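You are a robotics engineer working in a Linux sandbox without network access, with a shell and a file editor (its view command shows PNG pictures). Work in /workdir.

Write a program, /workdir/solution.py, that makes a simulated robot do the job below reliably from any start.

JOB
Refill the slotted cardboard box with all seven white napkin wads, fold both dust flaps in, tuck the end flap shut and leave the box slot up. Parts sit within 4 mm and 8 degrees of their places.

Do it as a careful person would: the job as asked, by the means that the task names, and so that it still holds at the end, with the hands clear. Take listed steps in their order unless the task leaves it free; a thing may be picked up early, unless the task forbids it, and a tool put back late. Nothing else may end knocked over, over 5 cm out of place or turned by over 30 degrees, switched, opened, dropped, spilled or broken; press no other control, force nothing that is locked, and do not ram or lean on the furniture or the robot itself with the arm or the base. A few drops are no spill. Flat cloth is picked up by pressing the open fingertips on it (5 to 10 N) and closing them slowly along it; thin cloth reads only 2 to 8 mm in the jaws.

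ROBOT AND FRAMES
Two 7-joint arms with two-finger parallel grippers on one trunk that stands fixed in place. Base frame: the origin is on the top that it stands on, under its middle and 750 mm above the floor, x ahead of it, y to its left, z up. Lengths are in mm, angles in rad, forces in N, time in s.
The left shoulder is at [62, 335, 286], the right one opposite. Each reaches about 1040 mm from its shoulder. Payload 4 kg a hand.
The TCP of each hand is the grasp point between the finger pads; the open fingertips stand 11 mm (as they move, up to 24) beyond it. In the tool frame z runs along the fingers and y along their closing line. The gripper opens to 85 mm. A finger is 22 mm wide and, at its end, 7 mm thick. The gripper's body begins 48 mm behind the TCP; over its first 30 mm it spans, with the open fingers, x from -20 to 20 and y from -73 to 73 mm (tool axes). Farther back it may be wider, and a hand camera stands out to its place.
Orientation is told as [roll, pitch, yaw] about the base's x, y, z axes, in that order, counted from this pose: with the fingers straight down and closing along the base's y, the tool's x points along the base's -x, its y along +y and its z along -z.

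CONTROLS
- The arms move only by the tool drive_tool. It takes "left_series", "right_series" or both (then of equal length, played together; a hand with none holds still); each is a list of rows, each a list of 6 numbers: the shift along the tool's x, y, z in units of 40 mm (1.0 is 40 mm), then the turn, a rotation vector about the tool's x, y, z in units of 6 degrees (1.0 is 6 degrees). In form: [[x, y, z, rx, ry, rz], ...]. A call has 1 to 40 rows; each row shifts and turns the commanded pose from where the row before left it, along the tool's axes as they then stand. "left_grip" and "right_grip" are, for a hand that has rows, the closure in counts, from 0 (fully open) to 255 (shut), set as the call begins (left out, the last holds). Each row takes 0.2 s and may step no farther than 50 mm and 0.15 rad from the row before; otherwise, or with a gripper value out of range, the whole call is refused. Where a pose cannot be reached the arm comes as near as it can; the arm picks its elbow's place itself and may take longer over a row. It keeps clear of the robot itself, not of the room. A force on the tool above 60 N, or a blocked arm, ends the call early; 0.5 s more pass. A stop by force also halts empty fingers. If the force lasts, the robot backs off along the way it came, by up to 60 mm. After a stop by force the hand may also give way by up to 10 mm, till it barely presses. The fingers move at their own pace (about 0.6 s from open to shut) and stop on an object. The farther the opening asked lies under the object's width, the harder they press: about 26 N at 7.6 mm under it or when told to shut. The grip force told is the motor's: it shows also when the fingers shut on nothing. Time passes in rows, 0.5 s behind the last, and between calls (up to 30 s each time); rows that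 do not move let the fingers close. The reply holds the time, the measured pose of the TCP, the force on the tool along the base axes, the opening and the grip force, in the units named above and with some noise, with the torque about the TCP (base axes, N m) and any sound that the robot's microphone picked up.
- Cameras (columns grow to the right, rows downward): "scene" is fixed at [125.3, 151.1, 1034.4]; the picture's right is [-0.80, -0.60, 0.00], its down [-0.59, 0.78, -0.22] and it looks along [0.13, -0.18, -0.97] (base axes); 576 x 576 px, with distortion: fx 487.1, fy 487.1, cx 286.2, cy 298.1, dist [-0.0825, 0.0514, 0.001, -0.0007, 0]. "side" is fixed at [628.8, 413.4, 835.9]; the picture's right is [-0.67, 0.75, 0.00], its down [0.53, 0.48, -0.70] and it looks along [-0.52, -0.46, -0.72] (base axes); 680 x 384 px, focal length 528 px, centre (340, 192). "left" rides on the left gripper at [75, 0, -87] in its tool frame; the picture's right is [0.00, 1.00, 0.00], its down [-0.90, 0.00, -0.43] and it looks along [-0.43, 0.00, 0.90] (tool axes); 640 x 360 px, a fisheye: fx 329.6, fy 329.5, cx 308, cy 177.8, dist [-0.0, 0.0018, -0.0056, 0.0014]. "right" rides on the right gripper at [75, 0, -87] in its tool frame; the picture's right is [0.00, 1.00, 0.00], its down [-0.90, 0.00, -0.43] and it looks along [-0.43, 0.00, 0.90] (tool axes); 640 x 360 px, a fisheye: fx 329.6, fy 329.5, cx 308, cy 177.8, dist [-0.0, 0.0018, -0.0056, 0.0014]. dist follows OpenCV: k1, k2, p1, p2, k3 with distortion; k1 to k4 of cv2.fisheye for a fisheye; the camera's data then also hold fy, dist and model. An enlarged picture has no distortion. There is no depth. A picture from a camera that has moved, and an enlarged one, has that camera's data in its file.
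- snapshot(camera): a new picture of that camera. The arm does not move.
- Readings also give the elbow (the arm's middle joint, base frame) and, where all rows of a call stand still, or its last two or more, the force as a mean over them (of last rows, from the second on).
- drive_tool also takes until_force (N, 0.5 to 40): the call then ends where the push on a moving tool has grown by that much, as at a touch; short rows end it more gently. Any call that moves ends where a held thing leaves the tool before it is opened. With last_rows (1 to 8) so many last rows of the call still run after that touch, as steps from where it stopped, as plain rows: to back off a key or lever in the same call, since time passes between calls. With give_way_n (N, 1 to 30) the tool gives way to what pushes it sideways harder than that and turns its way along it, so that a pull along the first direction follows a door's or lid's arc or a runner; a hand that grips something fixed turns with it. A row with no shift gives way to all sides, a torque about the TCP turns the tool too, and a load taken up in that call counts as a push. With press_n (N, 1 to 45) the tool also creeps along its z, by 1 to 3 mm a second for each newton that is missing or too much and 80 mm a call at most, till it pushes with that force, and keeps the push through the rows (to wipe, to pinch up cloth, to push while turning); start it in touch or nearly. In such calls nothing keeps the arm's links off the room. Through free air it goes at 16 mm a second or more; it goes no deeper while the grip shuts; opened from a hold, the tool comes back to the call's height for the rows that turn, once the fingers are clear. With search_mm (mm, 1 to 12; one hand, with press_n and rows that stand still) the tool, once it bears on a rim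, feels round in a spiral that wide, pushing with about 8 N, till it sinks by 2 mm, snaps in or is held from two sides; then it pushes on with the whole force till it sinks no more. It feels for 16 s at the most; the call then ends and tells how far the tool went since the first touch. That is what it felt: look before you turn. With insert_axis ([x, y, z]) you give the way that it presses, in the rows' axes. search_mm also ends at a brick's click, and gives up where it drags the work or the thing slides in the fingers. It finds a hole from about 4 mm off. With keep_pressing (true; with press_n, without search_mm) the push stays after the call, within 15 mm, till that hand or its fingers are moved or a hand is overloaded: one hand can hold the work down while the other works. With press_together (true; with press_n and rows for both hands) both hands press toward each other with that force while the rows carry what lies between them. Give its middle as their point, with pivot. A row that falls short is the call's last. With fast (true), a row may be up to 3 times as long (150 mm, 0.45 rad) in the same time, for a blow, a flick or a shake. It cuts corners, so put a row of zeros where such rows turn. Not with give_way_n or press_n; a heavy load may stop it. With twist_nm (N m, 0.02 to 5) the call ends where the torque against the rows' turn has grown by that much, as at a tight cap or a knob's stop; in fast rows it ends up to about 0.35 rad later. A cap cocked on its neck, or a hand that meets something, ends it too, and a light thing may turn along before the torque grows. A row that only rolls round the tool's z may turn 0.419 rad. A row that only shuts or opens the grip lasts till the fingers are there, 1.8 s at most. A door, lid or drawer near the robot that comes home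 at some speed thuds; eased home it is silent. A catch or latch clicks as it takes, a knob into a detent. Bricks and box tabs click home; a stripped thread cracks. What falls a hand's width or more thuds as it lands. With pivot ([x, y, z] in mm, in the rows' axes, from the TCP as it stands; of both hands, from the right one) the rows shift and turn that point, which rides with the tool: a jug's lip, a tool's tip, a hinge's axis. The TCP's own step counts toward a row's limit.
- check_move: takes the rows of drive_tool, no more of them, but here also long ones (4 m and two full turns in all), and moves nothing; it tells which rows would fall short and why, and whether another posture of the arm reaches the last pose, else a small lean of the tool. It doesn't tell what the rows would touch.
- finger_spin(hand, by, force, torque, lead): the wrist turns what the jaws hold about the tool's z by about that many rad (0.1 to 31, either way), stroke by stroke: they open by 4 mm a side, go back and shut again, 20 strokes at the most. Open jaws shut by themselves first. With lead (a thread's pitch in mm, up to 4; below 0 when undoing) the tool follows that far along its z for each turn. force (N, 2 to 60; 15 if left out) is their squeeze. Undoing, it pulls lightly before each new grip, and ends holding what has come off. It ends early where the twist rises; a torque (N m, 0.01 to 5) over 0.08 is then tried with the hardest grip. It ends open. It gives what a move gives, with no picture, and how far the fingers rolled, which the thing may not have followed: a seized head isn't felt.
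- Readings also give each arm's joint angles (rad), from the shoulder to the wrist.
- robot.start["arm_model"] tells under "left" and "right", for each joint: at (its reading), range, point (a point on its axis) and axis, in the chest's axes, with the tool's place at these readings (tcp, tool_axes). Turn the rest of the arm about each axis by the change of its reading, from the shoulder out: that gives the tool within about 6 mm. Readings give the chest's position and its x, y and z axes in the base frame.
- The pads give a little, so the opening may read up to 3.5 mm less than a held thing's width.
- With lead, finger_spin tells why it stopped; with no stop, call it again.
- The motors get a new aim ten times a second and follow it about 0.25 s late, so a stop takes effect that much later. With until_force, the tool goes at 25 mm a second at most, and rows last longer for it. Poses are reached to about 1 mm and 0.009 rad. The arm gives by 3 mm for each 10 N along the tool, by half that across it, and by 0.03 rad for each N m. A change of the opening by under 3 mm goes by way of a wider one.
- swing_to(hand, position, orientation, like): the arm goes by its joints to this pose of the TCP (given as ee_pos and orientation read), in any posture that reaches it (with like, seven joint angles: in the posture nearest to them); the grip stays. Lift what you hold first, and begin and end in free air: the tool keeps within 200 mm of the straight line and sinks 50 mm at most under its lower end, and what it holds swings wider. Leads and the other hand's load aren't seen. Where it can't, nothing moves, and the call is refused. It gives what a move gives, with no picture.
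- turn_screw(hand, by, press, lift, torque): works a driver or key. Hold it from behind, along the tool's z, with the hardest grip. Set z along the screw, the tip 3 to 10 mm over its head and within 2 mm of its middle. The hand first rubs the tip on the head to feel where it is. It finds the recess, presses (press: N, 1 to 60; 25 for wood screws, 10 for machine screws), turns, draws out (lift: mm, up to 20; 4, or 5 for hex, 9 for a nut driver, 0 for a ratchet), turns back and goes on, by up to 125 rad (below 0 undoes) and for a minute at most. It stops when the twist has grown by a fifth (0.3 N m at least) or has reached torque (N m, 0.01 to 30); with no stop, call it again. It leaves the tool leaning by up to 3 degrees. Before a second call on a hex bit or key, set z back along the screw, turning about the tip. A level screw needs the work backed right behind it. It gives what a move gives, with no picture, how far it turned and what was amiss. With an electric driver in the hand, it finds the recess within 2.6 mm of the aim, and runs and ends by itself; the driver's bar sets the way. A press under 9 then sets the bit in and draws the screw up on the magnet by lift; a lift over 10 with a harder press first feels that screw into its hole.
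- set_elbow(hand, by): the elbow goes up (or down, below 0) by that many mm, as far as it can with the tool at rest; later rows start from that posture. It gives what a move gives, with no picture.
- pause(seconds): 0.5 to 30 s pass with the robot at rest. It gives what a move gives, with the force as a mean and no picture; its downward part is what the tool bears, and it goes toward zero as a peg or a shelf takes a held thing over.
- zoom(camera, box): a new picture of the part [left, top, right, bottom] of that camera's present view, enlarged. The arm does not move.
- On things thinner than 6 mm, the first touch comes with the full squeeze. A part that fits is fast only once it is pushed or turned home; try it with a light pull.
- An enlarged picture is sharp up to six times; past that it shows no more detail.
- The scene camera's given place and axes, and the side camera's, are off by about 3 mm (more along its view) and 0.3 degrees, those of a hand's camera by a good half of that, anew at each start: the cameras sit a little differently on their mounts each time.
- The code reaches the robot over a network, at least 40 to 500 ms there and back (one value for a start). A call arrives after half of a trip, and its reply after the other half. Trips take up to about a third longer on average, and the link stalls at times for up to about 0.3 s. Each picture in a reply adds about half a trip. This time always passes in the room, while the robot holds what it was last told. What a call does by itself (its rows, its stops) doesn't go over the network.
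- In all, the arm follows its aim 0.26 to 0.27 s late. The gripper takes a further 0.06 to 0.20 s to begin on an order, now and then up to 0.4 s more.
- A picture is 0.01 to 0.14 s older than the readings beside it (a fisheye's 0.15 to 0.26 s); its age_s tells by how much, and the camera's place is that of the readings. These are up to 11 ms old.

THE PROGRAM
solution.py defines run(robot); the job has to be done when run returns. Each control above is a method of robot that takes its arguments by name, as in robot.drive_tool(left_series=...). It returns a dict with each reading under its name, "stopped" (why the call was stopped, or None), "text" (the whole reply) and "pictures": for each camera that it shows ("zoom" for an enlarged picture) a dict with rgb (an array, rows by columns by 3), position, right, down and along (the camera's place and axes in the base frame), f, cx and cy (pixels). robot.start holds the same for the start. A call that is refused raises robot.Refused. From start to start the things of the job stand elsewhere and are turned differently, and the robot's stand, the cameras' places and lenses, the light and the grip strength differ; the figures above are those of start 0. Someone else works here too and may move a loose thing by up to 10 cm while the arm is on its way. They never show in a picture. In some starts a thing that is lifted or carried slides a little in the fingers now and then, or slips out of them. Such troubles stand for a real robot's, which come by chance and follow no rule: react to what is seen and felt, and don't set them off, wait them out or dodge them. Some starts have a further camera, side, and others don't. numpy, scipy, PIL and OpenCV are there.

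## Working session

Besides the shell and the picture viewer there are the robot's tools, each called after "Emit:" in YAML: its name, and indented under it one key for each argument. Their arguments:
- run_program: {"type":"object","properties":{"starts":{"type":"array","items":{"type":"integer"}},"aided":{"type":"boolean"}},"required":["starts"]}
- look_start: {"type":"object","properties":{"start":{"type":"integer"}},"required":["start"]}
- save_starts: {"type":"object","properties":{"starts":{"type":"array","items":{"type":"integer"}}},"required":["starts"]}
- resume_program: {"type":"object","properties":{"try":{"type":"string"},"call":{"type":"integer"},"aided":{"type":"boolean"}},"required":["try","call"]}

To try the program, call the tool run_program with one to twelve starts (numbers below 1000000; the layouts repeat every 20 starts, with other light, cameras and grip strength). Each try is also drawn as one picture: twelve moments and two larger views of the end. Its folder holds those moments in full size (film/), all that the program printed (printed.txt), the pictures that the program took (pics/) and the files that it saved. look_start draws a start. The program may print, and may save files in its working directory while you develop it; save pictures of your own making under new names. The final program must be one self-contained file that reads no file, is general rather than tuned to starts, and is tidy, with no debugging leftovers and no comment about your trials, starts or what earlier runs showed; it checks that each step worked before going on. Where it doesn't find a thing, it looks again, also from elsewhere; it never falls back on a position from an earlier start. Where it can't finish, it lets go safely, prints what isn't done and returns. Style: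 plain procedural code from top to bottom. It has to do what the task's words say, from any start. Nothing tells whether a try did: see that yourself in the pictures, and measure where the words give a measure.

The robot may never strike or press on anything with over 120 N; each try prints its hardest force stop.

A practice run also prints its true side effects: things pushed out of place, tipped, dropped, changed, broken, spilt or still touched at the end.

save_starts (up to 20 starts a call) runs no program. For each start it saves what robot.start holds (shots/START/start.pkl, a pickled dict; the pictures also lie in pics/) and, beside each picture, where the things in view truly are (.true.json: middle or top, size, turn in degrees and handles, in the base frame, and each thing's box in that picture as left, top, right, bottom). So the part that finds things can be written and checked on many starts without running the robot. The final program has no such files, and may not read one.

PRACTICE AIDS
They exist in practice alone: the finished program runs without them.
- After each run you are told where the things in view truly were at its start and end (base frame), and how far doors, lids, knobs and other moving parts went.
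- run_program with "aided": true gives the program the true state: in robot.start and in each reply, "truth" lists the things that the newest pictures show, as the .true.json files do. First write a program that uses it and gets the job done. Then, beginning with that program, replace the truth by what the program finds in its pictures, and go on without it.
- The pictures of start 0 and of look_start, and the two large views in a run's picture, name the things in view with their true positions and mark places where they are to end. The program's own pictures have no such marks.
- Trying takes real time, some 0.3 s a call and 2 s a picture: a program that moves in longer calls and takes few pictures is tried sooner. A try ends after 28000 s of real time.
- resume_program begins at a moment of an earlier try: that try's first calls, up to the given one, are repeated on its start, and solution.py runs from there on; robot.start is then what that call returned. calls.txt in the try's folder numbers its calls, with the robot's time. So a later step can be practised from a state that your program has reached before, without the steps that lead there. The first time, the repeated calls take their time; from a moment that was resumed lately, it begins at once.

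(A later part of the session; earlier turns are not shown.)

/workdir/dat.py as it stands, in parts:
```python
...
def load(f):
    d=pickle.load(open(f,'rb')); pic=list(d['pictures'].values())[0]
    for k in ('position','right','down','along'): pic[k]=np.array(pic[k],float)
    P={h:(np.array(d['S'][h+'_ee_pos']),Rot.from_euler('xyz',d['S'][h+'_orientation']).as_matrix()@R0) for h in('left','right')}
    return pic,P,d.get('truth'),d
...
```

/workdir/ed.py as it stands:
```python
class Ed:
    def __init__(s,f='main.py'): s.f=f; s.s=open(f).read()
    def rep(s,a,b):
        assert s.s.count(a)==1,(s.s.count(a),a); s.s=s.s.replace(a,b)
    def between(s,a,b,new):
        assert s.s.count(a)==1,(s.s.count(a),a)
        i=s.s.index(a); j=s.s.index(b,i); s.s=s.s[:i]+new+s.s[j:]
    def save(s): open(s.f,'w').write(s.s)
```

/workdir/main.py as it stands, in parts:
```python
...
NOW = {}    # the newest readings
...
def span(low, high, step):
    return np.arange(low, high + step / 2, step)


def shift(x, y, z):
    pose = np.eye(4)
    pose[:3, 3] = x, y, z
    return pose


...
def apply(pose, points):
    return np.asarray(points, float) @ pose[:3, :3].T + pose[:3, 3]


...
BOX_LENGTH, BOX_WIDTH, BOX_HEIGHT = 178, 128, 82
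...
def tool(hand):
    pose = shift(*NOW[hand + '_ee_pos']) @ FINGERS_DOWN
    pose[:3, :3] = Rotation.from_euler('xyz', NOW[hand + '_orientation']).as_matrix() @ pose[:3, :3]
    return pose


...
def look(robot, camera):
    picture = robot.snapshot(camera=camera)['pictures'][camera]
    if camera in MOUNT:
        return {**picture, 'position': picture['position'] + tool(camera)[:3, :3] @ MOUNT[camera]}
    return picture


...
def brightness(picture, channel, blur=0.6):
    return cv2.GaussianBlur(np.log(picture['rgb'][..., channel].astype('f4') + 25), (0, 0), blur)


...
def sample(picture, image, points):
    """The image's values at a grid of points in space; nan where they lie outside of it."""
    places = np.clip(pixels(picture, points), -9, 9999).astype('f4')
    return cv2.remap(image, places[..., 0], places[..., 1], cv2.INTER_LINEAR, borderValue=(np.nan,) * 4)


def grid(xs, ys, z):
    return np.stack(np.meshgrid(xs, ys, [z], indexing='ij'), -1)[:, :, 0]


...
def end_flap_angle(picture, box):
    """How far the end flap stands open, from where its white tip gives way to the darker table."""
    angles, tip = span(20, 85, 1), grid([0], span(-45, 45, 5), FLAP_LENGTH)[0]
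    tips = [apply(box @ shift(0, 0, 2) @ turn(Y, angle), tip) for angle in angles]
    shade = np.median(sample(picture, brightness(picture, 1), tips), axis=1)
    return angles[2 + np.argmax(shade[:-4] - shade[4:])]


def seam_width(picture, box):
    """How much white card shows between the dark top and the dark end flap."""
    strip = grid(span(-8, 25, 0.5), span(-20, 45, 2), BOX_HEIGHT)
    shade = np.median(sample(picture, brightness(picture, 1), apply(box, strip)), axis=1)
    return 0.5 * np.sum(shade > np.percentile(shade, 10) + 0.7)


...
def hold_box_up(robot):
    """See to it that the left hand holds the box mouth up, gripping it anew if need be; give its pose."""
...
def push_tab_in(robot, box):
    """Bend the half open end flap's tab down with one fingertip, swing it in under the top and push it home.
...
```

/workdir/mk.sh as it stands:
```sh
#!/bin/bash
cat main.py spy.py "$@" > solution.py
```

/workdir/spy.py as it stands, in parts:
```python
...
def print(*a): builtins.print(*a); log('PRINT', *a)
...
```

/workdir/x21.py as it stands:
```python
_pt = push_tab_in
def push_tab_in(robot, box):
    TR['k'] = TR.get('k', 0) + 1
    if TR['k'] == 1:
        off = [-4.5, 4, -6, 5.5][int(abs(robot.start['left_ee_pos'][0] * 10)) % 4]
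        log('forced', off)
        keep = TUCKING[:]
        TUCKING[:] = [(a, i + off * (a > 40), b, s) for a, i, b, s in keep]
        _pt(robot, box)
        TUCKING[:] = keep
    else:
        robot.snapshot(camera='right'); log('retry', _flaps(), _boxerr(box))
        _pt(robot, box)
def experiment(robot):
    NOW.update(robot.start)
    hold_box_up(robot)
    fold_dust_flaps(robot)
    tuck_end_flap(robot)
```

Emit:
run_program:
  starts: [1,2,3,4,5,6]
  aided: true

```text
start 1: the program ran to its end; ended at 152 s after 64 calls; force stops 0; side effects: napkin box is still touched; picture: runs/059_start1/film.png
truly, at the start (base frame, mm): slotted cardboard box middle [180.0, 80.0, 41.0], turned 88.0 degrees; white napkin wad middle [402.0, -305.0, 61.0], turned 77.0 degrees; white napkin wad middle [361.0, -296.0, 61.0], turned 77.0 degrees; white napkin wad middle [320.0, -286.0, 61.0], turned 77.0 degrees; white napkin wad middle [279.0, -277.0, 61.0], turned 77.0 degrees; white napkin wad middle [238.0, -267.0, 61.0], turned 77.0 degrees; white napkin wad middle [197.0, -257.0, 61.0], turned 77.0 degrees; white napkin wad middle [156.0, -248.0, 61.0], turned 77.0 degrees; front dust flap middle [243.0, -28.0, 39.0], turned to 111.0 degrees (shut 0.0, open 120.0); wooden peg rack middle [279.0, -277.0, 28.0], turned 77.0 degrees; tuck tab middle [174.0, -79.0, 46.0], turned to 45.0 degrees (shut 0.0, open 80.0)
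truly, at the end (base frame, mm): slotted cardboard box middle [282.0, 226.0, 104.0], turned 53.0 degrees; white napkin wad middle [402.0, -305.0, 61.0], turned 77.0 degrees; white napkin wad middle [361.0, -296.0, 61.0], turned 77.0 degrees; white napkin wad middle [320.0, -286.0, 61.0], turned 77.0 degrees; white napkin wad middle [279.0, -277.0, 61.0], turned 77.0 degrees; white napkin wad middle [238.0, -267.0, 61.0], turned 77.0 degrees; white napkin wad middle [197.0, -257.0, 61.0], turned 77.0 degrees; white napkin wad middle [156.0, -248.0, 61.0], turned 77.0 degrees; tuck tab middle [267.0, 206.0, 191.0], turned to 3.1 degrees (shut 0.0, open 80.0); box end flap middle [246.0, 179.0, 172.0], turned to -0.0 degrees (shut 0.0, open 90.0); rear dust flap middle [212.0, 205.0, 169.0], turned to 1.5 degrees (shut 0.0, open 120.0); front dust flap middle [281.0, 152.0, 169.0], turned to 1.5 degrees (shut 0.0, open 120.0); artificial rose bunch middle [-156.0, 195.0, 129.0], turned 90.0 degrees
truly, parts that move: front dust flap turns from 0 (shut) to 120 (open) degrees: 111 at the start, 1.5 to 111 on the way, 1.5 at the end; tuck tab turns from 0 (shut) to 80 (open) degrees: 45 at the start, -2.9 to 80 on the way, 3.1 at the end; box end flap turns from 0 (shut) to 90 (open) degrees: 61.4 at the start, -0 to 75 on the way, -0 at the end; rear dust flap turns from 0 (shut) to 120 (open) degrees: 111.1 at the start, 0.9 to 111.1 on the way, 1.5 at the end

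start 2: the program ran to its end; ended at 107 s after 48 calls; force stops 0; side effects: napkin box is still touched; picture: runs/059_start2/film.png
truly, at the start (base frame, mm): slotted cardboard box middle [180.0, 80.0, 41.0], turned 88.0 degrees; white napkin wad middle [394.0, -223.0, 61.0], turned 86.0 degrees; white napkin wad middle [352.0, -220.0, 61.0], turned 86.0 degrees; white napkin wad middle [310.0, -217.0, 61.0], turned 86.0 degrees; white napkin wad middle [268.0, -214.0, 61.0], turned 86.0 degrees; white napkin wad middle [226.0, -211.0, 61.0], turned 86.0 degrees; white napkin wad middle [185.0, -208.0, 61.0], turned 86.0 degrees; white napkin wad middle [143.0, -205.0, 61.0], turned 86.0 degrees; front dust flap middle [243.0, -28.0, 39.0], turned to 111.0 degrees (shut 0.0, open 120.0); tuck tab middle [174.0, -78.0, 46.0], turned to 45.0 degrees (shut 0.0, open 80.0)
truly, at the end (base frame, mm): slotted cardboard box middle [287.0, 232.0, 116.0], turned 53.0 degrees; white napkin wad middle [394.0, -223.0, 61.0], turned 86.0 degrees; white napkin wad middle [352.0, -220.0, 61.0], turned 86.0 degrees; white napkin wad middle [310.0, -217.0, 61.0], turned 86.0 degrees; white napkin wad middle [268.0, -214.0, 61.0], turned 86.0 degrees; white napkin wad middle [226.0, -211.0, 61.0], turned 86.0 degrees; white napkin wad middle [185.0, -208.0, 61.0], turned 86.0 degrees; white napkin wad middle [143.0, -205.0, 61.0], turned 86.0 degrees; tuck tab middle [253.0, 187.0, 247.0], turned to 43.6 degrees (shut 0.0, open 80.0); box end flap middle [243.0, 174.0, 208.0], turned to 43.0 degrees (shut 0.0, open 90.0); rear dust flap middle [221.0, 217.0, 192.0], turned to 15.7 degrees (shut 0.0, open 120.0); front dust flap middle [291.0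, 164.0, 192.0], turned to 15.7 degrees (shut 0.0, open 120.0); artificial rose bunch middle [-157.0, 195.0, 129.0], turned 90.0 degrees
truly, parts that move: front dust flap turns from 0 (shut) to 120 (open) degrees: 111 at the start, 2.6 to 111 on the way, 15.7 at the end; tuck tab turns from 0 (shut) to 80 (open) degrees: 45 at the start, 43.4 to 80 on the way, 43.6 at the end; box end flap turns from 0 (shut) to 90 (open) degrees: 61.4 at the start, 20.7 to 75 on the way, 43 at the end; rear dust flap turns from 0 (shut) to 120 (open) degrees: 111.1 at the start, 1.4 to 111.1 on the way, 15.7 at the end

start 3: the program ran to its end; ended at 180 s after 77 calls; force stops 0; side effects: napkin box is still touched; picture: runs/059_start3/film.png
truly, at the start (base frame, mm): slotted cardboard box middle [230.0, 80.0, 41.0], turned 88.0 degrees; white napkin wad middle [455.0, -184.0, 61.0], turned 87.0 degrees; white napkin wad middle [413.0, -181.0, 61.0], turned 87.0 degrees; white napkin wad middle [371.0, -179.0, 61.0], turned 87.0 degrees; white napkin wad middle [329.0, -177.0, 61.0], turned 87.0 degrees; white napkin wad middle [287.0, -175.0, 61.0], turned 87.0 degrees; white napkin wad middle [245.0, -173.0, 61.0], turned 87.0 degrees; white napkin wad middle [204.0, -170.0, 61.0], turned 87.0 degrees; front dust flap middle [293.0, -28.0, 39.0], turned to 111.0 degrees (shut 0.0, open 120.0); wooden peg rack middle [329.0, -177.0, 28.0], turned 87.0 degrees; tuck tab middle [224.0, -79.0, 46.0], turned to 45.0 degrees (shut 0.0, open 80.0); box end flap middle [225.0, -44.0, 20.0], turned to 61.4 degrees (shut 0.0, open 90.0); rear dust flap middle [159.0, -23.0, 39.0], turned to 111.1 degrees (shut 0.0, open 120.0)
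truly, at the end (base frame, mm): slotted cardboard box middle [280.0, 227.0, 103.0], turned 54.0 degrees; white napkin wad middle [455.0, -184.0, 61.0], turned 87.0 degrees; white napkin wad middle [413.0, -181.0, 61.0], turned 87.0 degrees; white napkin wad middle [371.0, -179.0, 61.0], turned 87.0 degrees; white napkin wad middle [329.0, -177.0, 61.0], turned 87.0 degrees; white napkin wad middle [287.0, -175.0, 61.0], turned 87.0 degrees; white napkin wad middle [245.0, -173.0, 61.0], turned 87.0 degrees; white napkin wad middle [204.0, -170.0, 61.0], turned 87.0 degrees; tuck tab middle [264.0, 206.0, 189.0], turned to 3.1 degrees (shut 0.0, open 80.0); box end flap middle [244.0, 179.0, 170.0], turned to -0.0 degrees (shut 0.0, open 90.0); front dust flap middle [279.0, 153.0, 167.0], turned to 1.5 degrees (shut 0.0, open 120.0); rear dust flap middle [209.0, 205.0, 167.0], turned to 1.5 degrees (shut 0.0, open 120.0); artificial rose bunch middle [-106.0, 195.0, 129.0], turned 90.0 degrees; marker pen middle [83.0, 653.0, 9.0], turned 70.0 degrees
truly, parts that move: front dust flap turns from 0 (shut) to 120 (open) degrees: 111 at the start, 1.5 to 111 on the way, 1.5 at the end; tuck tab turns from 0 (shut) to 80 (open) degrees: 45 at the start, -13.5 to 80 on the way, 3.1 at the end; box end flap turns from 0 (shut) to 90 (open) degrees: 61.4 at the start, -0 to 75.1 on the way, -0 at the end; rear dust flap turns from 0 (shut) to 120 (open) degrees: 111.1 at the start, -0.2 to 111.1 on the way, 1.5 at the end

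start 4: the program ran to its end; ended at 210 s after 88 calls; force stops 0; side effects: napkin box is still touched; picture: runs/059_start4/film.png
truly, at the start (base frame, mm): slotted cardboard box middle [180.0, 80.0, 41.0], turned 88.0 degrees; white napkin wad middle [399.0, -204.0, 61.0], turned 89.0 degrees; white napkin wad middle [357.0, -203.0, 61.0], turned 89.0 degrees; white napkin wad middle [315.0, -203.0, 61.0], turned 89.0 degrees; white napkin wad middle [273.0, -202.0, 61.0], turned 89.0 degrees; white napkin wad middle [231.0, -201.0, 61.0], turned 89.0 degrees; white napkin wad middle [189.0, -201.0, 61.0], turned 89.0 degrees; white napkin wad middle [147.0, -200.0, 61.0], turned 89.0 degrees; front dust flap middle [243.0, -28.0, 39.0], turned to 111.0 degrees (shut 0.0, open 120.0); wooden peg rack middle [273.0, -202.0, 28.0], turned 89.0 degrees; tuck tab middle [174.0, -78.0, 46.0], turned to 45.0 degrees (shut 0.0, open 80.0)
truly, at the end (base frame, mm): slotted cardboard box middle [281.0, 227.0, 103.0], turned 53.0 degrees; white napkin wad middle [399.0, -204.0, 61.0], turned 89.0 degrees; white napkin wad middle [357.0, -203.0, 61.0], turned 89.0 degrees; white napkin wad middle [315.0, -203.0, 61.0], turned 89.0 degrees; white napkin wad middle [273.0, -202.0, 61.0], turned 89.0 degrees; white napkin wad middle [231.0, -201.0, 61.0], turned 89.0 degrees; white napkin wad middle [189.0, -201.0, 61.0], turned 89.0 degrees; white napkin wad middle [147.0, -200.0, 61.0], turned 89.0 degrees; tuck tab middle [265.0, 206.0, 190.0], turned to 3.1 degrees (shut 0.0, open 80.0); box end flap middle [245.0, 179.0, 171.0], turned to -0.0 degrees (shut 0.0, open 90.0); front dust flap middle [280.0, 152.0, 168.0], turned to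 1.5 degrees (shut 0.0, open 120.0); rear dust flap middle [210.0, 205.0, 168.0], turned to 1.5 degrees (shut 0.0, open 120.0); artificial rose bunch middle [-157.0, 195.0, 129.0], turned 90.0 degrees
truly, parts that move: front dust flap turns from 0 (shut) to 120 (open) degrees: 111 at the start, -3.2 to 111 on the way, 1.5 at the end; tuck tab turns from 0 (shut) to 80 (open) degrees: 45 at the start, -10.1 to 80 on the way, 3.1 at the end; box end flap turns from 0 (shut) to 90 (open) degrees: 61.4 at the start, -0 to 75 on the way, -0 at the end; rear dust flap turns from 0 (shut) to 120 (open) degrees: 111.1 at the start, -1.2 to 111.1 on the way, 1.5 at the end

start 5: the program ran to its end; ended at 141 s after 63 calls; force stops 0; side effects: napkin box is still touched; picture: runs/059_start5/film.png
truly, at the start (base frame, mm): slotted cardboard box middle [180.0, 80.0, 41.0], turned 88.0 degrees; white napkin wad middle [416.0, -255.0, 61.0], turned 89.0 degrees; white napkin wad middle [374.0, -255.0, 61.0], turned 89.0 degrees; white napkin wad middle [332.0, -255.0, 61.0], turned 89.0 degrees; white napkin wad middle [290.0, -254.0, 61.0], turned 89.0 degrees; white napkin wad middle [248.0, -254.0, 61.0], turned 89.0 degrees; white napkin wad middle [206.0, -253.0, 61.0], turned 89.0 degrees; white napkin wad middle [164.0, -253.0, 61.0], turned 89.0 degrees; front dust flap middle [243.0, -28.0, 39.0], turned to 111.0 degrees (shut 0.0, open 120.0); tuck tab middle [174.0, -79.0, 46.0], turned to 45.0 degrees (shut 0.0, open 80.0)
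truly, at the end (base frame, mm): slotted cardboard box middle [282.0, 226.0, 102.0], turned 53.0 degrees; white napkin wad middle [416.0, -255.0, 61.0], turned 89.0 degrees; white napkin wad middle [374.0, -255.0, 61.0], turned 89.0 degrees; white napkin wad middle [332.0, -255.0, 61.0], turned 89.0 degrees; white napkin wad middle [290.0, -254.0, 61.0], turned 89.0 degrees; white napkin wad middle [248.0, -254.0, 61.0], turned 89.0 degrees; white napkin wad middle [206.0, -253.0, 61.0], turned 89.0 degrees; white napkin wad middle [164.0, -253.0, 61.0], turned 89.0 degrees; tuck tab middle [267.0, 205.0, 189.0], turned to 3.1 degrees (shut 0.0, open 80.0); box end flap middle [247.0, 178.0, 171.0], turned to -0.0 degrees (shut 0.0, open 90.0); front dust flap middle [281.0, 152.0, 168.0], turned to 1.5 degrees (shut 0.0, open 120.0); rear dust flap middle [212.0, 205.0, 168.0], turned to 1.5 degrees (shut 0.0, open 120.0); artificial rose bunch middle [-156.0, 195.0, 129.0], turned 90.0 degrees
truly, parts that move: front dust flap turns from 0 (shut) to 120 (open) degrees: 111 at the start, 1.5 to 111 on the way, 1.5 at the end; tuck tab turns from 0 (shut) to 80 (open) degrees: 45 at the start, -20.8 to 80 on the way, 3.1 at the end; box end flap turns from 0 (shut) to 90 (open) degrees: 61.4 at the start, -0 to 75 on the way, -0 at the end; rear dust flap turns from 0 (shut) to 120 (open) degrees: 111.1 at the start, 0.2 to 111.1 on the way, 1.5 at the end

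start 6: the program ran to its end; ended at 106 s after 50 calls; force stops 0; side effects: napkin box is still touched; picture: runs/059_start6/film.png
truly, at the start (base frame, mm): slotted cardboard box middle [230.0, 30.0, 41.0], turned 88.0 degrees; white napkin wad middle [437.0, -290.0, 61.0], turned 85.0 degrees; white napkin wad middle [395.0, -287.0, 61.0], turned 85.0 degrees; white napkin wad middle [353.0, -283.0, 61.0], turned 85.0 degrees; white napkin wad middle [311.0, -280.0, 61.0], turned 85.0 degrees; white napkin wad middle [269.0, -276.0, 61.0], turned 85.0 degrees; white napkin wad middle [227.0, -272.0, 61.0], turned 85.0 degrees; white napkin wad middle [185.0, -269.0, 61.0], turned 85.0 degrees; wooden peg rack middle [311.0, -280.0, 28.0], turned 85.0 degrees; front dust flap middle [294.0, -78.0, 39.0], turned to 111.0 degrees (shut 0.0, open 120.0); tuck tab middle [224.0, -128.0, 46.0], turned to 45.0 degrees (shut 0.0, open 80.0); box end flap middle [226.0, -94.0, 20.0], turned to 61.4 degrees (shut 0.0, open 90.0)
truly, at the end (base frame, mm): slotted cardboard box middle [282.0, 228.0, 105.0], turned 53.0 degrees; white napkin wad middle [437.0, -290.0, 61.0], turned 85.0 degrees; white napkin wad middle [395.0, -287.0, 61.0], turned 85.0 degrees; white napkin wad middle [353.0, -283.0, 61.0], turned 85.0 degrees; white napkin wad middle [311.0, -280.0, 61.0], turned 85.0 degrees; white napkin wad middle [269.0, -276.0, 61.0], turned 85.0 degrees; white napkin wad middle [227.0, -272.0, 61.0], turned 85.0 degrees; white napkin wad middle [185.0, -269.0, 61.0], turned 85.0 degrees; tuck tab middle [269.0, 209.0, 192.0], turned to 3.1 degrees (shut 0.0, open 80.0); box end flap middle [248.0, 182.0, 174.0], turned to -0.0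 degrees (shut 0.0, open 90.0); front dust flap middle [283.0, 156.0, 171.0], turned to 1.5 degrees (shut 0.0, open 120.0); rear dust flap middle [213.0, 208.0, 171.0], turned to 1.5 degrees (shut 0.0, open 120.0); marker pen middle [82.0, 603.0, 9.0], turned 70.0 degrees; artificial rose bunch middle [-106.0, 145.0, 129.0], turned 90.0 degrees
truly, parts that move: front dust flap turns from 0 (shut) to 120 (open) degrees: 111 at the start, 1.5 to 111 on the way, 1.5 at the end; tuck tab turns from 0 (shut) to 80 (open) degrees: 45 at the start, -10.4 to 45 on the way, 3.1 at the end; box end flap turns from 0 (shut) to 90 (open) degrees: 61.4 at the start, -0 to 74.9 on the way, -0 at the end; rear dust flap turns from 0 (shut) to 120 (open) degrees: 111.1 at the start, 0.2 to 111.1 on the way, 1.5 at the end
```

```bash
cd /workdir && for s in 1 2 3 4 5 6; do echo == $s; cut -c1-230 runs/059_start$s/log.txt | grep -v -e calibrate -e grip_box; done
```

```text
== 1
 90 #41 end_flap_angle 45.0 bo 45 fr 17 re 17 tu 45
 90 forced 4
 97 #45 push_tab_in r [246. 184. 217.] F [-2.9 -2.5  6.8] gap 25.6   
104 #46 push_tab_in r [253. 192. 218.] F [-4.1 -4.3  4.1] gap 26.9   
106 #47 push_tab_in r [258. 198. 216.] F [-4.1 -4.7  4.6] gap 24.3   heard: thud
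108 #48 push_tab_in r [254. 192. 233.] F [0.3 0.5 0.6] gap 35.5  stopped in row 4 (right hand): the held thing left the tool; the commanded pose is now the measured one 
116 #51 seam_width 21.5 bo 8 fr 4 re 4 tu 43
127 #55 track_box moved [-2.6 -1.6 -6.1] [-0.3  2.  -0.3] c [-0.1  1.1  0.2] hinge [-0.1  2.2  1. ] gap 48.3 26.7 bo 40 fr 14 re 14 tu 45
127 retry bo 40 fr 14 re 14 tu 45 c [-0.1  1.1  0.2] hinge [-0.1  2.2  1. ]
151 #64 seam_width 7.5 bo -0 fr 2 re 2 tu 3
151 END bo -0 fr 2 re 2 tu 3
== 2
 82 #38 end_flap_angle 46.0 bo 45 fr 17 re 17 tu 45
 82 forced 5.5
 88 #42 push_tab_in r [247. 182. 215.] F [-5.2 -9.6  9.5] gap 30.7   
 95 #43 push_tab_in r [252. 186. 218.] F [ -9.9 -16.7   6.9] gap 30.7   
 97 #44 push_tab_in r [258. 194. 212.] F [-11.8 -17.8   6.3] gap 32.9   
100 #45 push_tab_in r [247. 176. 277.] F [ 0.3 -0.1 -0.6] gap 20.1  stopped in row 9 (right hand): the held thing left the tool; the commanded pose is now the measured one 
107 #48 seam_width 0.0 bo 43 fr 16 re 16 tu 44
107 END bo 43 fr 16 re 16 tu 44
== 3
 88 #40 end_flap_angle 46.0 bo 45 fr 17 re 17 tu 45
 88 forced 4
 94 #44 push_tab_in r [247. 183. 215.] F [-2.5 -4.2  7.3] gap 25.7   
101 #45 push_tab_in r [252. 190. 216.] F [-4.1 -5.1  5.4] gap 26.8   
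103 #46 push_tab_in r [258. 197. 214.] F [-3.3 -5.5  6.7] gap 21.0   
105 #47 push_tab_in r [256. 195. 225.] F [-0.2  0.2  1. ] gap 19.9  stopped in row 3 (right hand): the held thing left the tool; the commanded pose is now the measured one 
112 #50 seam_width 20.5 bo 7 fr 4 re 4 tu 45
122 #54 track_box moved [-2.2 -0.7 -5.5] [-0.1  1.8 -0.3] c [ 0.8 -0.8  0.2] hinge [0.3 0.6 0.2] gap 48.4 33.2 bo 10 fr 4 re 4 tu 44
122 retry bo 10 fr 4 re 4 tu 44 c [ 0.8 -0.8  0.2] hinge [0.3 0.6 0.2]
145 #63 seam_width 22.5 bo 8 fr 4 re 4 tu 46
156 retry bo 44 fr 16 re 16 tu 45 c [ 2.3 -0.8 -1.3] hinge [ 2.4  0.6 -0.7]
169 #72 push_tab_in r [248. 186. 211.] F [-0.7  1.7  1.8] gap 19.5  stopped in row 5 (right hand): the held thing left the tool; the commanded pose is now the measured one 
172 #74 push_tab_in r [253. 193. 210.] F [-1.8 -4.9  5.3] gap 19.9   heard: thud
180 #77 seam_width 7.0 bo -0 fr 2 re 2 tu 3
180 END bo -0 fr 2 re 2 tu 3
== 4
 81 #38 end_flap_angle 45.0 bo 45 fr 17 re 17 tu 45
 81 forced 5.5
 88 #42 push_tab_in r [248. 183. 215.] F [-3.  -5.3  9.6] gap 25.4   
 94 #43 push_tab_in r [255. 190. 217.] F [-4.1 -7.3  4.5] gap 26.5   
 97 #44 push_tab_in r [260. 198. 214.] F [-5.2 -6.3  7.7] gap 21.5   heard: thud
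 99 #45 push_tab_in r [258. 193. 228.] F [ 0.2  0.6 -0.1] gap 19.9  stopped in row 4 (right hand): the held thing left the tool; the commanded pose is now the measured one 
106 #48 seam_width 21.5 bo 7 fr 4 re 4 tu 45
117 #52 track_box moved [-2.2 -0.9 -5. ] [-0.1  1.6 -0.3] c [ 0.2 -0.5  0.4] hinge [ 0.7 -0.4  1.2] gap 48.3 37.9 bo 41 fr 15 re 15 tu 45
117 retry bo 41 fr 15 re 15 tu 45 c [ 0.2 -0.5  0.4] hinge [ 1.1 -1.2  0.8]
132 #58 push_tab_in r [255. 191. 211.] F [-3.  -4.6  6. ] gap 20.2   
140 #61 seam_width 22.5 bo 7 fr 4 re 4 tu 46
151 retry bo 45 fr 17 re 17 tu 45 c [ 1.3 -1.  -0.6] hinge [ 2.1 -0.2 -0.9]
157 #69 push_tab_in r [247. 182. 214.] F [-2.  -3.1  8.9] gap 25.2   
164 #70 push_tab_in r [253. 189. 215.] F [-3.  -4.6  5.5] gap 26.3   
166 #71 push_tab_in r [258. 196. 213.] F [-4.6 -6.2  8.6] gap 21.6   heard: thud
169 #72 push_tab_in r [255. 190. 227.] F [-0.8  0.2  1.1] gap 25.4  stopped in row 4 (right hand): the held thing left the tool; the commanded pose is now the measured one 
176 #75 seam_width 21.5 bo 8 fr 4 re 4 tu 46
187 #79 track_box moved [-1.2 -0.5 -2.8] [-0.   0.9 -0. ] c [-0.1 -1.3  0.6] hinge [ 0.3 -1.3 -0.1] gap 48.3 38.0 bo 43 fr 16 re 16 tu 45
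187 retry bo 43 fr 16 re 16 tu 45 c [-1.5 -1.3  2. ] hinge [-1.1 -1.3  1.3]
210 #88 seam_width 7.0 bo -0 fr 2 re 2 tu 3
210 END bo -0 fr 2 re 2 tu 3
== 5
 82 #39 end_flap_angle 45.0 bo 44 fr 16 re 16 tu 45
 82 forced 5.5
 88 #43 push_tab_in r [247. 180. 215.] F [-2.6 -3.5  8.1] gap 26.5   
 96 #44 push_tab_in r [254. 187. 217.] F [-4.8 -4.   4.8] gap 27.9   
 98 #45 push_tab_in r [260. 196. 213.] F [-4.7 -4.8  6.6] gap 22.0   heard: thud
100 #46 push_tab_in r [256. 190. 224.] F [ 0.3  0.9 -0.1] gap 19.5  stopped in row 4 (right hand): the held thing left the tool; the commanded pose is now the measured one 
107 #49 seam_width 22.0 bo 7 fr 4 re 4 tu 44
118 #53 track_box moved [-2.3  0.3 -5.6] [ 0.1  1.6 -0.2] c [-0.4 -0.2  0.1] hinge [-0.5  0.3  0.6] gap 48.6 30.8 bo 43 fr 16 re 16 tu 45
118 retry bo 43 fr 16 re 16 tu 45 c [-0.4 -0.2  0.1] hinge [-0.5  0.3  0.6]
132 #59 push_tab_in r [252. 186. 213.] F [0.  0.7 0.1] gap 20.0  stopped in row 1 (right hand): the held thing left the tool; the commanded pose is now the measured one 
141 #63 seam_width 7.0 bo -0 fr 2 re 2 tu 3
141 END bo -0 fr 2 re 2 tu 3
== 6
 83 #41 end_flap_angle 46.0 bo 45 fr 17 re 17 tu 45
 83 forced -4.5
106 #50 seam_width 6.5 bo -0 fr 2 re 2 tu 3
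106 END bo -0 fr 2 re 2 tu 3
```

```bash
cd /workdir && cat > t_seam2.py <<'E'
import glob, pickle, numpy as np, cv2
import main as M
from main import *
rows=[]
for f in sorted(glob.glob('runs/0*/d*_look_at_mouth_right.pkl')):
    d=pickle.load(open(f,'rb'))
    if not d.get('truth') or 'in hand' not in d['BOX']: continue
    fl={t['name'][:2]:t['now'] for t in d['truth'] if 'now' in t}
    M.NOW.update(d['S']); box=tool('left')@d['BOX']['in hand']; p=d['pictures']['right']
    strip = grid(span(-8, 25, 0.5), span(-20, 45, 2), BOX_HEIGHT)
    shade = np.median(sample(p, brightness(p, 1), apply(box, strip)), axis=1)
    rows.append((fl.get('bo',-99), fl.get('tu',-99), seam_width(p,box), end_flap_angle(p,box), f, shade))
rows.sort(key=lambda r:r[0])
for bo,tu,s,a,f,sh in rows:
    print('%5.1f %5.1f seam %4.1f ang %2.0f'%(bo,tu,s,a), ''.join('%d'%np.clip((x-3.4)*4.5,0,9) for x in sh[::2]), f[5:22])
E
python3 t_seam2.py | awk '{k=int($1/2) "_" int($4/3); if (c[k]++<4) print}'
```

```text
 -0.0   3.1 seam  6.5 ang 26 1111110257777752111111111111111111 021_start16/d170_
 -0.0   3.1 seam  7.0 ang 80 0000000035666653100000000000000000 022_start13/d174_
 -0.0   3.1 seam  7.0 ang 71 0000000024676775311111111111111111 022_start15/d176_
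 -0.0   3.1 seam  7.0 ang 75 0000136776764100000101101101111111 022_start19/d185_
 -0.0   3.1 seam  9.0 ang 24 1112468887776321111111111111111112 023_start29/d186_
 -0.0   3.1 seam  5.5 ang 68 0000024566763101111111111111111111 023_start30/d173_
 -0.0   3.1 seam  9.0 ang 25 1124688777763111111111111111111112 036_start1/d321_l
 -0.0   3.1 seam  9.5 ang 24 1367777667641111111111111111111112 046_start62/d198_
  0.9   2.2 seam 11.0 ang 75 0013678887667641001111111111111111 046_start62/d187_
  3.6   0.1 seam 12.0 ang 26 1110125788888877753111111111111111 022_start19/d174_
  7.1  44.8 seam 20.5 ang 26 2222333589999999999999999887643333 059_start3/d050_l
  7.1  44.5 seam 22.0 ang 27 0003689999999999999998766421111111 059_start5/d049_l
  7.3  44.9 seam 21.5 ang 28 2222247999999999999999988775333333 059_start4/d048_l
  7.3  46.2 seam 22.5 ang 74 6999999999999999999878743333333332 059_start4/d061_l
  7.5  45.7 seam 23.0 ang 25 3479999999999999999998876433332222 059_start3/d063_l
 42.6  44.9 seam 27.0 ang 43 1111113566666666566666666666677666 023_start31/d173_
 43.0  43.6 seam  0.0 ang 35 6677777777777888999999999999999999 059_start2/d048_l
 43.1  44.9 seam 26.0 ang 44 0000012345556665556666666666666555 046_start62/d178_
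 43.6  44.7 seam 26.5 ang 45 1111113566666666666666677667777777 035_start3/d362_l
 43.8  44.9 seam 28.5 ang 45 0000245655555555565556665566665556 036_start5/d334_l
 43.8  44.9 seam 28.0 ang 44 1111146666666666666667777777777677 046_start61/d184_
 43.9  44.9 seam 26.0 ang 45 1111112455566666666666667777777666 023_start24/d189_
 43.9  44.9 seam 27.0 ang 45 1111345556666666676666766666777667 036_start1/d312_l
 44.1  44.9 seam 25.5 ang 46 1111111345556666666666667776667666 023_start22/d165_
 44.2  44.9 seam 27.0 ang 46 1111124677666666667666777777777767 023_start29/d177_
 44.2  44.9 seam 26.0 ang 45 1111111356666666666666777777777777 046_start66/d182_
 44.2  44.9 seam 28.5 ang 45 0000245555555555555556666777777777 059_start5/d039_l
 44.3  44.9 seam 27.5 ang 45 0000013565444544445444555555555555 039_start42/d286_
 44.3  44.9 seam 26.5 ang 46 2222223688888888888888888999999999 042_start49/d073_
 44.3  44.9 seam 28.5 ang 45 0000245555566555666666766666776667 046_start64/d178_
 44.3  44.9 seam 26.0 ang 46 0000001466666666666666666777788888 058_start62/d038_
 44.4  44.9 seam 10.0 ang 44 1112566666666655666666666666666666 039_start45/d427_
 44.5  44.9 seam  2.0 ang 43 1113677776766667777777777777777778 040_start47/d197_
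 44.8  44.9 seam 20.5 ang 44 1112466666666556667777777666666667 023_start26/d165_
 45.3  44.9 seam 23.0 ang 47 0000000001355556655566666666666656 037_start33/d178_
```

```bash
cd /workdir && python3 - <<'E'
import pickle, numpy as np, cv2, glob
fs=['runs/059_start2/d048_look_at_mouth_right.pkl','runs/059_start1/d051_look_at_mouth_right.pkl','runs/059_start1/d064_look_at_mouth_right.pkl','runs/059_start3/d063_look_at_mouth_right.pkl']
ims=[pickle.load(open(f,'rb'))['pictures']['right']['rgb'] for f in fs]
cv2.imwrite('v_seam2.png', np.vstack([np.hstack(ims[:2]),np.hstack(ims[2:])])[...,::-1])
E
```

```text
(no output)
```

View /workdir/v_seam2.png

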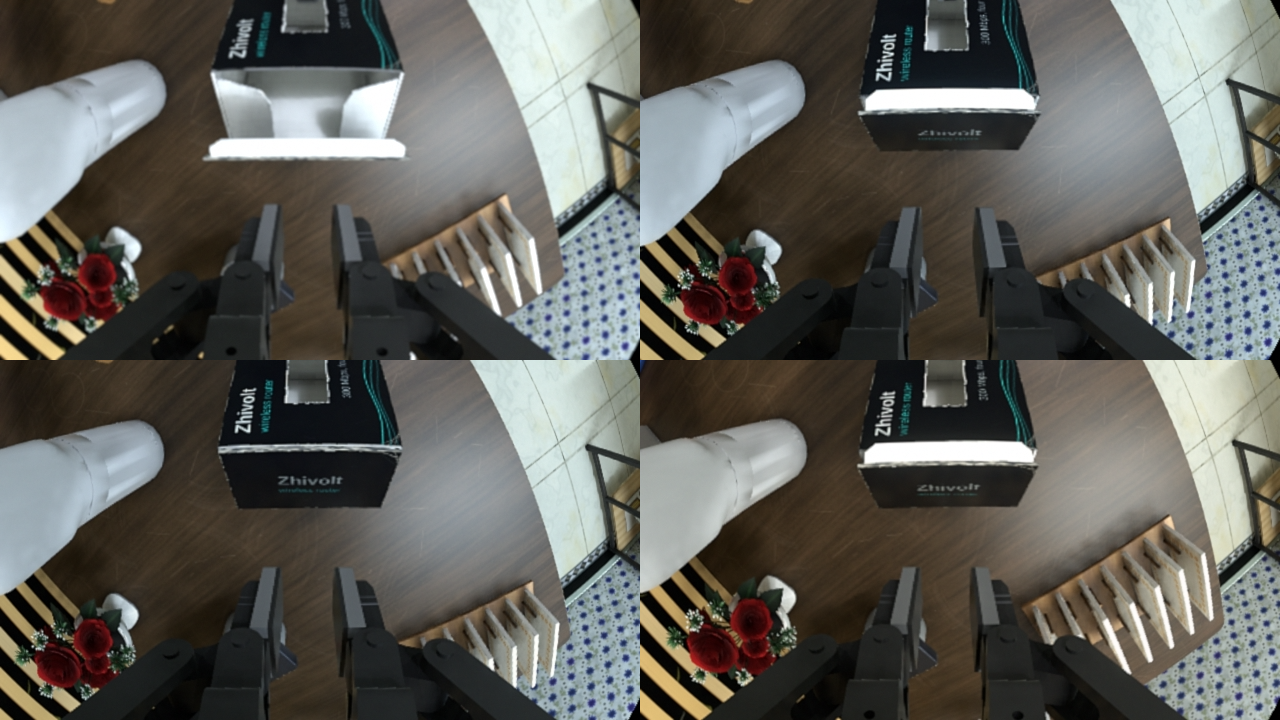

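```bash
cd /workdir && python3 - <<'E'
from ed import Ed
e=Ed()
e.rep("strip = grid(span(-8, 25, 0.5), span(-20, 45, 2), BOX_HEIGHT)","strip = grid(span(-25, 25, 0.5), span(-20, 45, 2), BOX_HEIGHT)")
e.save()
E
sed -i 's/span(-8, 25, 0.5)/span(-25, 25, 0.5)/' t_seam2.py; python3 t_seam2.py > seam_all.txt; wc -l seam_all.txt; awk '{k=int($1/2) "_" int($4); if (c[k]++<1) print}' seam_all.txt; echo; awk '$1>30{print $6-$1}' seam_all.txt | sort -n | awk '{a[NR]=$1}END{print NR,a[1],a[2],a[3],a[int(NR/10)],a[int(NR/2)],a[int(NR*.9)],a[NR]}'; awk '$1>30{print $1}' seam_all.txt | sort -n | awk '{a[NR]=$1}END{print NR,a[1],a[2],a[3],a[int(NR/10)],a[int(NR/2)],a[int(NR*.9)],a[NR]}'
```

```text
135 seam_all.txt
 -0.0   3.1 seam  6.5 ang 26 111111111111111111111110257777752111111111111111111 021_start16/d170_
 -0.0   3.1 seam  7.0 ang 80 000000000000000000000000035666653100000000000000000 022_start13/d174_
 -0.0   3.1 seam  9.0 ang 24 111111111111111111112468887776321111111111111111112 023_start29/d186_
 -0.0   3.1 seam  8.0 ang 72 111111111111111111111113677788652111112222222222222 046_start59/d198_
 -0.0   3.1 seam 10.0 ang 24 000000000000000001367777667641111111111111111111112 046_start62/d198_
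  0.9   2.2 seam 11.0 ang 75 000000000000000000013678887667641001111111111111111 046_start62/d187_
  3.6   0.1 seam 12.0 ang 26 111111111111111111110125788888877753111111111111111 022_start19/d174_
  7.1  44.8 seam 21.5 ang 26 222222222222222222222333589999999999999999887643333 059_start3/d050_l
  7.1  44.5 seam 22.5 ang 27 000000000000000000003689999999999999998766421111111 059_start5/d049_l
  7.3  46.2 seam 23.0 ang 74 222222222222222246999999999999999999878743333333332 059_start4/d061_l
 42.6  44.9 seam 27.0 ang 43 111111111111111111111113566666666566666666666677666 023_start31/d173_
 43.0  43.6 seam  0.0 ang 35 245677666666666666677777777777888999999999999999999 059_start2/d048_l
 43.1  44.9 seam 26.0 ang 44 000000000000000000000012345556665556666666666666555 046_start62/d178_
 43.8  44.9 seam 28.5 ang 45 000000000000000000000245655555555565556665566665556 036_start5/d334_l
 44.1  44.9 seam 25.5 ang 46 111111111111111111111111345556666666666667776667666 023_start22/d165_
 44.2  44.9 seam 27.0 ang 46 111111111111111111111124677666666667666777777777767 023_start29/d177_
 44.2  44.9 seam 26.0 ang 45 111111111111111111111111356666666666666777777777777 046_start66/d182_
 44.2  44.9 seam 28.5 ang 45 000000000000000000000245555555555555556666777777777 059_start5/d039_l
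 44.4  44.9 seam 29.0 ang 44 111111111111111111111356666666666676677777777766677 039_start44/d273_
 44.5  44.9 seam 24.5 ang 47 000000000000000000000000024555555555555555555555555 022_start15/d167_
 44.5  44.9 seam 30.0 ang 43 111111111111111111113677776766667777777777777777778 040_start47/d197_
 45.3  44.9 seam 23.0 ang 47 000000000000000000000000001355556655566666666666656 037_start33/d178_

64 -8 -1.5 -1 -0.6 0.7 1.8 2.8
64 42.6 43.0 43.1 43.8 44.6 45.2 45.6
```

```bash
cd /workdir && ls -d runs/05* | tr '\n' ' '; for d in runs/056_* runs/057_*; do echo == $d; cut -c1-200 $d/log.txt | head -40; done
```

```text
runs/050_start108 runs/051_start108 runs/052_start108 runs/053_start108 runs/054_start108 runs/055_start108 runs/056_start108 runs/057_start108 runs/058_start108 runs/058_start114 runs/058_start116 runs/058_start117 runs/058_start62 runs/059_start1 runs/059_start2 runs/059_start3 runs/059_start4 runs/059_start5 runs/059_start6 == runs/056_start108
372 experiment tip [10.7  0.  70.8] bo 6 fr 3 re 3 tu 45 c [-1.4  0.4 -0. ] hinge [-0.7  1.4  0.4] F [-0.6  0.7 -0.3] gap 19.8
375 experiment tip [ 84.4  -1.8 100.7] bo 6 fr 3 re 3 tu 45 c [-1.4  0.4 -0. ] hinge [-0.7  1.4  0.4] F [-0.3  0.6 -0.1] gap 19.8
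378 look_at_mouth tip [109.1  -8.6 128.8] bo 7 fr 4 re 4 tu 45 c [-1.4  0.4 -0. ] hinge [-0.7  1.4  0.4] F [ 0.  -0.2 -0.2] gap 19.8
378 #8 seam_width 20.5 bo 7 fr 4 re 4 tu 45
381 pull_end_flap_open tip [-14.5  -9.9 120.1] bo 7 fr 4 re 4 tu 45 c [-1.4  0.4 -0. ] hinge [-0.7  1.4  0.4] F [-0.4 -0.1 -0.4] gap 0.3
388 pull_end_flap_open tip [ 53.1 -10.1  59. ] bo 58 fr 27 re 27 tu 46 c [-1.4  0.4 -0. ] hinge [-0.7  1.4  0.4] F [-0.1 -0.6 -0. ] gap 0.3
390 pull_end_flap_open tip [ 69.5 -10.2 120.3] bo 58 fr 27 re 27 tu 46 c [-1.4  0.4 -0. ] hinge [-0.7  1.4  0.4] F [ 0.3  0.7 -0.2] gap 0.3
394 push_tab_in tip [109.8   1.5  62.5] bo 58 fr 27 re 27 tu 46 c [-1.4  0.4 -0. ] hinge [-0.7  1.4  0.4] F [-0.3  0.1 -0.1] gap 20.0
400 push_tab_in tip [54.6 -0.9 47.6] bo 40 fr 14 re 14 tu 46 c [-1.7  1.  -1.3] hinge [-2.5  2.  -2.1] F [ 2.1 -0.9  2.7] gap 20.0
403 push_tab_in tip [58.6  0.3 77.4] bo 41 fr 15 re 15 tu 46 c [-0.7  0.4  0.6] hinge [0.1 1.4 1.1] F [ 0.4 -0.6 -0.4] gap 20.0
406 push_tab_in tip [44.3 -2.  64.3] bo 32 fr 11 re 11 tu 42 c [-2.2  0.4 -0.7] hinge [-1.3  1.2 -1.9] F [1.1 0.3 2.8] gap 20.0
410 push_tab_in tip [21.8  1.  67.7] bo 14 fr 5 re 5 tu 43 c [-0.7  0.4  0.6] hinge [-0.7  1.4  0.4] F [ 0.3  0.1 -0.6] gap 20.0
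412 push_tab_in tip [11.9 -0.8 69.8] bo 6 fr 3 re 3 tu 43 c [-0.7  0.4  0.6] hinge [-0.7  1.4  0.4] F [ 0.2  0.2 -0.8] gap 20.0
414 push_tab_in tip [ 4.5  1.4 73. ] bo 2 fr 2 re 2 tu 60 c [-1.4  0.4 -0. ] hinge [-0.7  1.4  0.4] F [ 1.1 -1.2  0.4] gap 20.0
416 push_tab_in tip [ 2.9  0.  83.7] bo 5 fr 3 re 3 tu 44 c [-0.7  0.4  0.6] hinge [-0.7  1.4  0.4] F [0.5 0.2 0.5] gap 20.0
418 push_tab_in tip [-3.  -0.6 83.8] bo 2 fr 2 re 2 tu 50 c [-3.1  0.6  0.4] hinge [-2.4  1.6  0.9] F [ 4.7  0.3 -0.4] gap 20.0
420 push_tab_in tip [ 79.7  -0.3 103.4] bo 6 fr 3 re 3 tu 46 c [-0.7  0.4  0.6] hinge [-0.7  1.4  0.4] F [ 0.3  0.  -0.7] gap 20.0
424 look_at_mouth tip [109.8 -10.3 130.6] bo 7 fr 4 re 4 tu 46 c [-0.7  0.4  0.6] hinge [-0.7  1.4  0.4] F [-0.  -0.5 -0.3] gap 20.0
424 #37 seam_width 20.0 bo 7 fr 4 re 4 tu 46
424 END bo 7 fr 4 re 4 tu 46
== runs/057_start108
371 off 0 t0 7.0 before 44.7 44.9 pressed 42.4 -9.3 [0.4, 0.3, 0.8] [ 0.8  0.9 -1.   1.  -2.6 -1.7  0.9]
378 off -1.5 t0 4.6 before 43.5 43.1 pressed 41.9 -5.6 [-0.1, 0.6, 1.0] [ 0.8  0.9 -1.   1.  -2.6 -1.7  0.9]
386 off 1.5 t0 8.6 before 42.5 42.8 pressed 40.1 -8.6 [-0.2, 0.4, 0.6] [ 0.8  0.9 -1.   0.9 -2.5 -1.7  0.9]
393 off -3 t0 4.1 before 41.7 43.4 pressed 39.9 -4.5 [0.0, -0.4, 0.8] [ 0.8  0.9 -1.   1.  -2.5 -1.7  0.9]
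400 off 3 t0 10.2 before 39.5 43.4 pressed 39.7 43.8 [0.2, -0.1, 0.1] [ 0.9  0.9 -1.   0.9 -2.5 -1.7  0.9]
408 off 0 t0 6.9 before 39.7 43.9 pressed 37.7 -7.1 [-0.1, 0.6, 1.7] [ 0.9  0.9 -1.   0.9 -2.5 -1.7  0.9]
416 off -2 t0 6.9 before 38.1 43.3 pressed 27.2 42.4 [0.5, 1.4, 2.5] [ 0.8  0.9 -1.   0.9 -2.5 -1.7  0.9]
429 pulled 44.7 45.0
437 off 2 t0 9.3 before 44.7 45.0 pressed 45.6 43.0 [0.4, 0.5, -0.1] [ 0.9  0.9 -0.9  0.9 -2.6 -1.7  0.9]
444 off -4 t0 3.1 before 46.0 44.6 pressed 43.4 -7.4 [-0.2, 0.0, 1.5] [ 0.8  0.9 -1.   1.  -2.6 -1.7  0.9]
452 off 4 t0 11.8 before 44.5 43.4 pressed 44.5 43.6 [0.2, -0.9, -0.5] [ 0.9  0.9 -1.   0.9 -2.6 -1.7  0.9]
454 END bo 44 fr 16 re 16 tu 44
```

```bash
cd /workdir && sed -n 38,66p runs/059_start1/calls.txt | cut -c1-200
```

```text
38 85.8 s drive_tool
39 88.0 s drive_tool
40 90.0 s drive_tool
41 90.2 s snapshot
42 90.6 s snapshot
43 94.6 s drive_tool
44 96.8 s drive_tool
45 103.7 s drive_tool
46 105.8 s drive_tool
47 108.2 s drive_tool
48 109.7 s drive_tool
49 111.9 s drive_tool
50 115.6 s drive_tool
51 115.9 s snapshot
52 118.5 s drive_tool
53 124.7 s drive_tool
54 127.0 s drive_tool
55 127.3 s snapshot
56 127.8 s snapshot
57 131.7 s drive_tool
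58 133.9 s drive_tool
59 140.9 s drive_tool
60 142.7 s drive_tool
61 145.0 s drive_tool
62 147.6 s drive_tool
63 151.4 s drive_tool
64 151.6 s snapshot
```

```bash
cd /workdir && python3 - <<'E'
from ed import Ed
e=Ed()
e.rep('''    """How much white card shows between the dark top and the dark end flap."""''','''    """How much white card shows between the dark top and the dark end flap; endless if it lies not between them."""''')
e.rep("""    return 0.5 * np.sum(shade > np.percentile(shade, 10) + 0.7)
""","""    white = shade > np.percentile(shade, 10) + 0.7
    return 0.5 * white.sum() if white.sum() > 6 and not white[0] and not white[-1] else np.inf
""")
e.rep("""    for off in (0, 0, 1.4, -1.4):
        box = hold_box_up(robot)
        push_tab_in(robot, box @ shift(-off, 0, off))
""","""    for outward in (0, 0, 1.4, -1.4):
        push_tab_in(robot, hold_box_up(robot) @ shift(outward, 0, -outward))
        box = hold_box_up(robot)
""")
e.save()
E
sed -i 's/if it lies not between them/if those are not seen so/' main.py; grep -n -A7 'def seam_width' main.py
python3 t_seam2.py 2>&1 | awk '{k=int($1/2) "_" $4; if (c[k]++<1) print}' | cut -c1-40
sed -i 's/off = \[-4.5, 4, -6, 5.5\]/off = [-7, -7, -6, 5.5]/' x21.py; ./mk.sh x21.py; awk 'length>120' main.py
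```

```text
548:def seam_width(picture, box):
549-    """How much white card shows between the dark top and the dark end flap; endless if those are not seen so."""
550-    strip = grid(span(-25, 25, 0.5), span(-20, 45, 2), BOX_HEIGHT)
551-    shade = np.median(sample(picture, brightness(picture, 1), apply(box, strip)), axis=1)
552-    white = shade > np.percentile(shade, 10) + 0.7
553-    return 0.5 * white.sum() if white.sum() > 6 and not white[0] and not white[-1] else np.inf
554-
555-
 -0.0   3.1 seam  6.5 ang 26 11111111111
 -0.0   3.1 seam  7.0 ang 80 00000000000
 -0.0   3.1 seam  7.5 ang 24 00000000000
 -0.0   3.1 seam  9.0 ang 24 11111111111
 -0.0   3.1 seam  6.0 ang 68 00000000000
 -0.0   3.1 seam  8.0 ang 72 11111111111
 -0.0   3.1 seam 10.0 ang 24 00000000000
  0.9   2.2 seam 11.0 ang 75 00000000000
  3.6   0.1 seam 12.0 ang 26 11111111111
  7.1  44.8 seam 21.5 ang 26 22222222222
  7.1  44.5 seam 22.5 ang 27 00000000000
  7.3  44.9 seam 22.0 ang 28 11112222222
  7.3  46.2 seam 23.0 ang 74 22222222222
 42.6  44.9 seam  inf ang 43 11111111111
 44.1  44.9 seam  inf ang 46 11111111111
```

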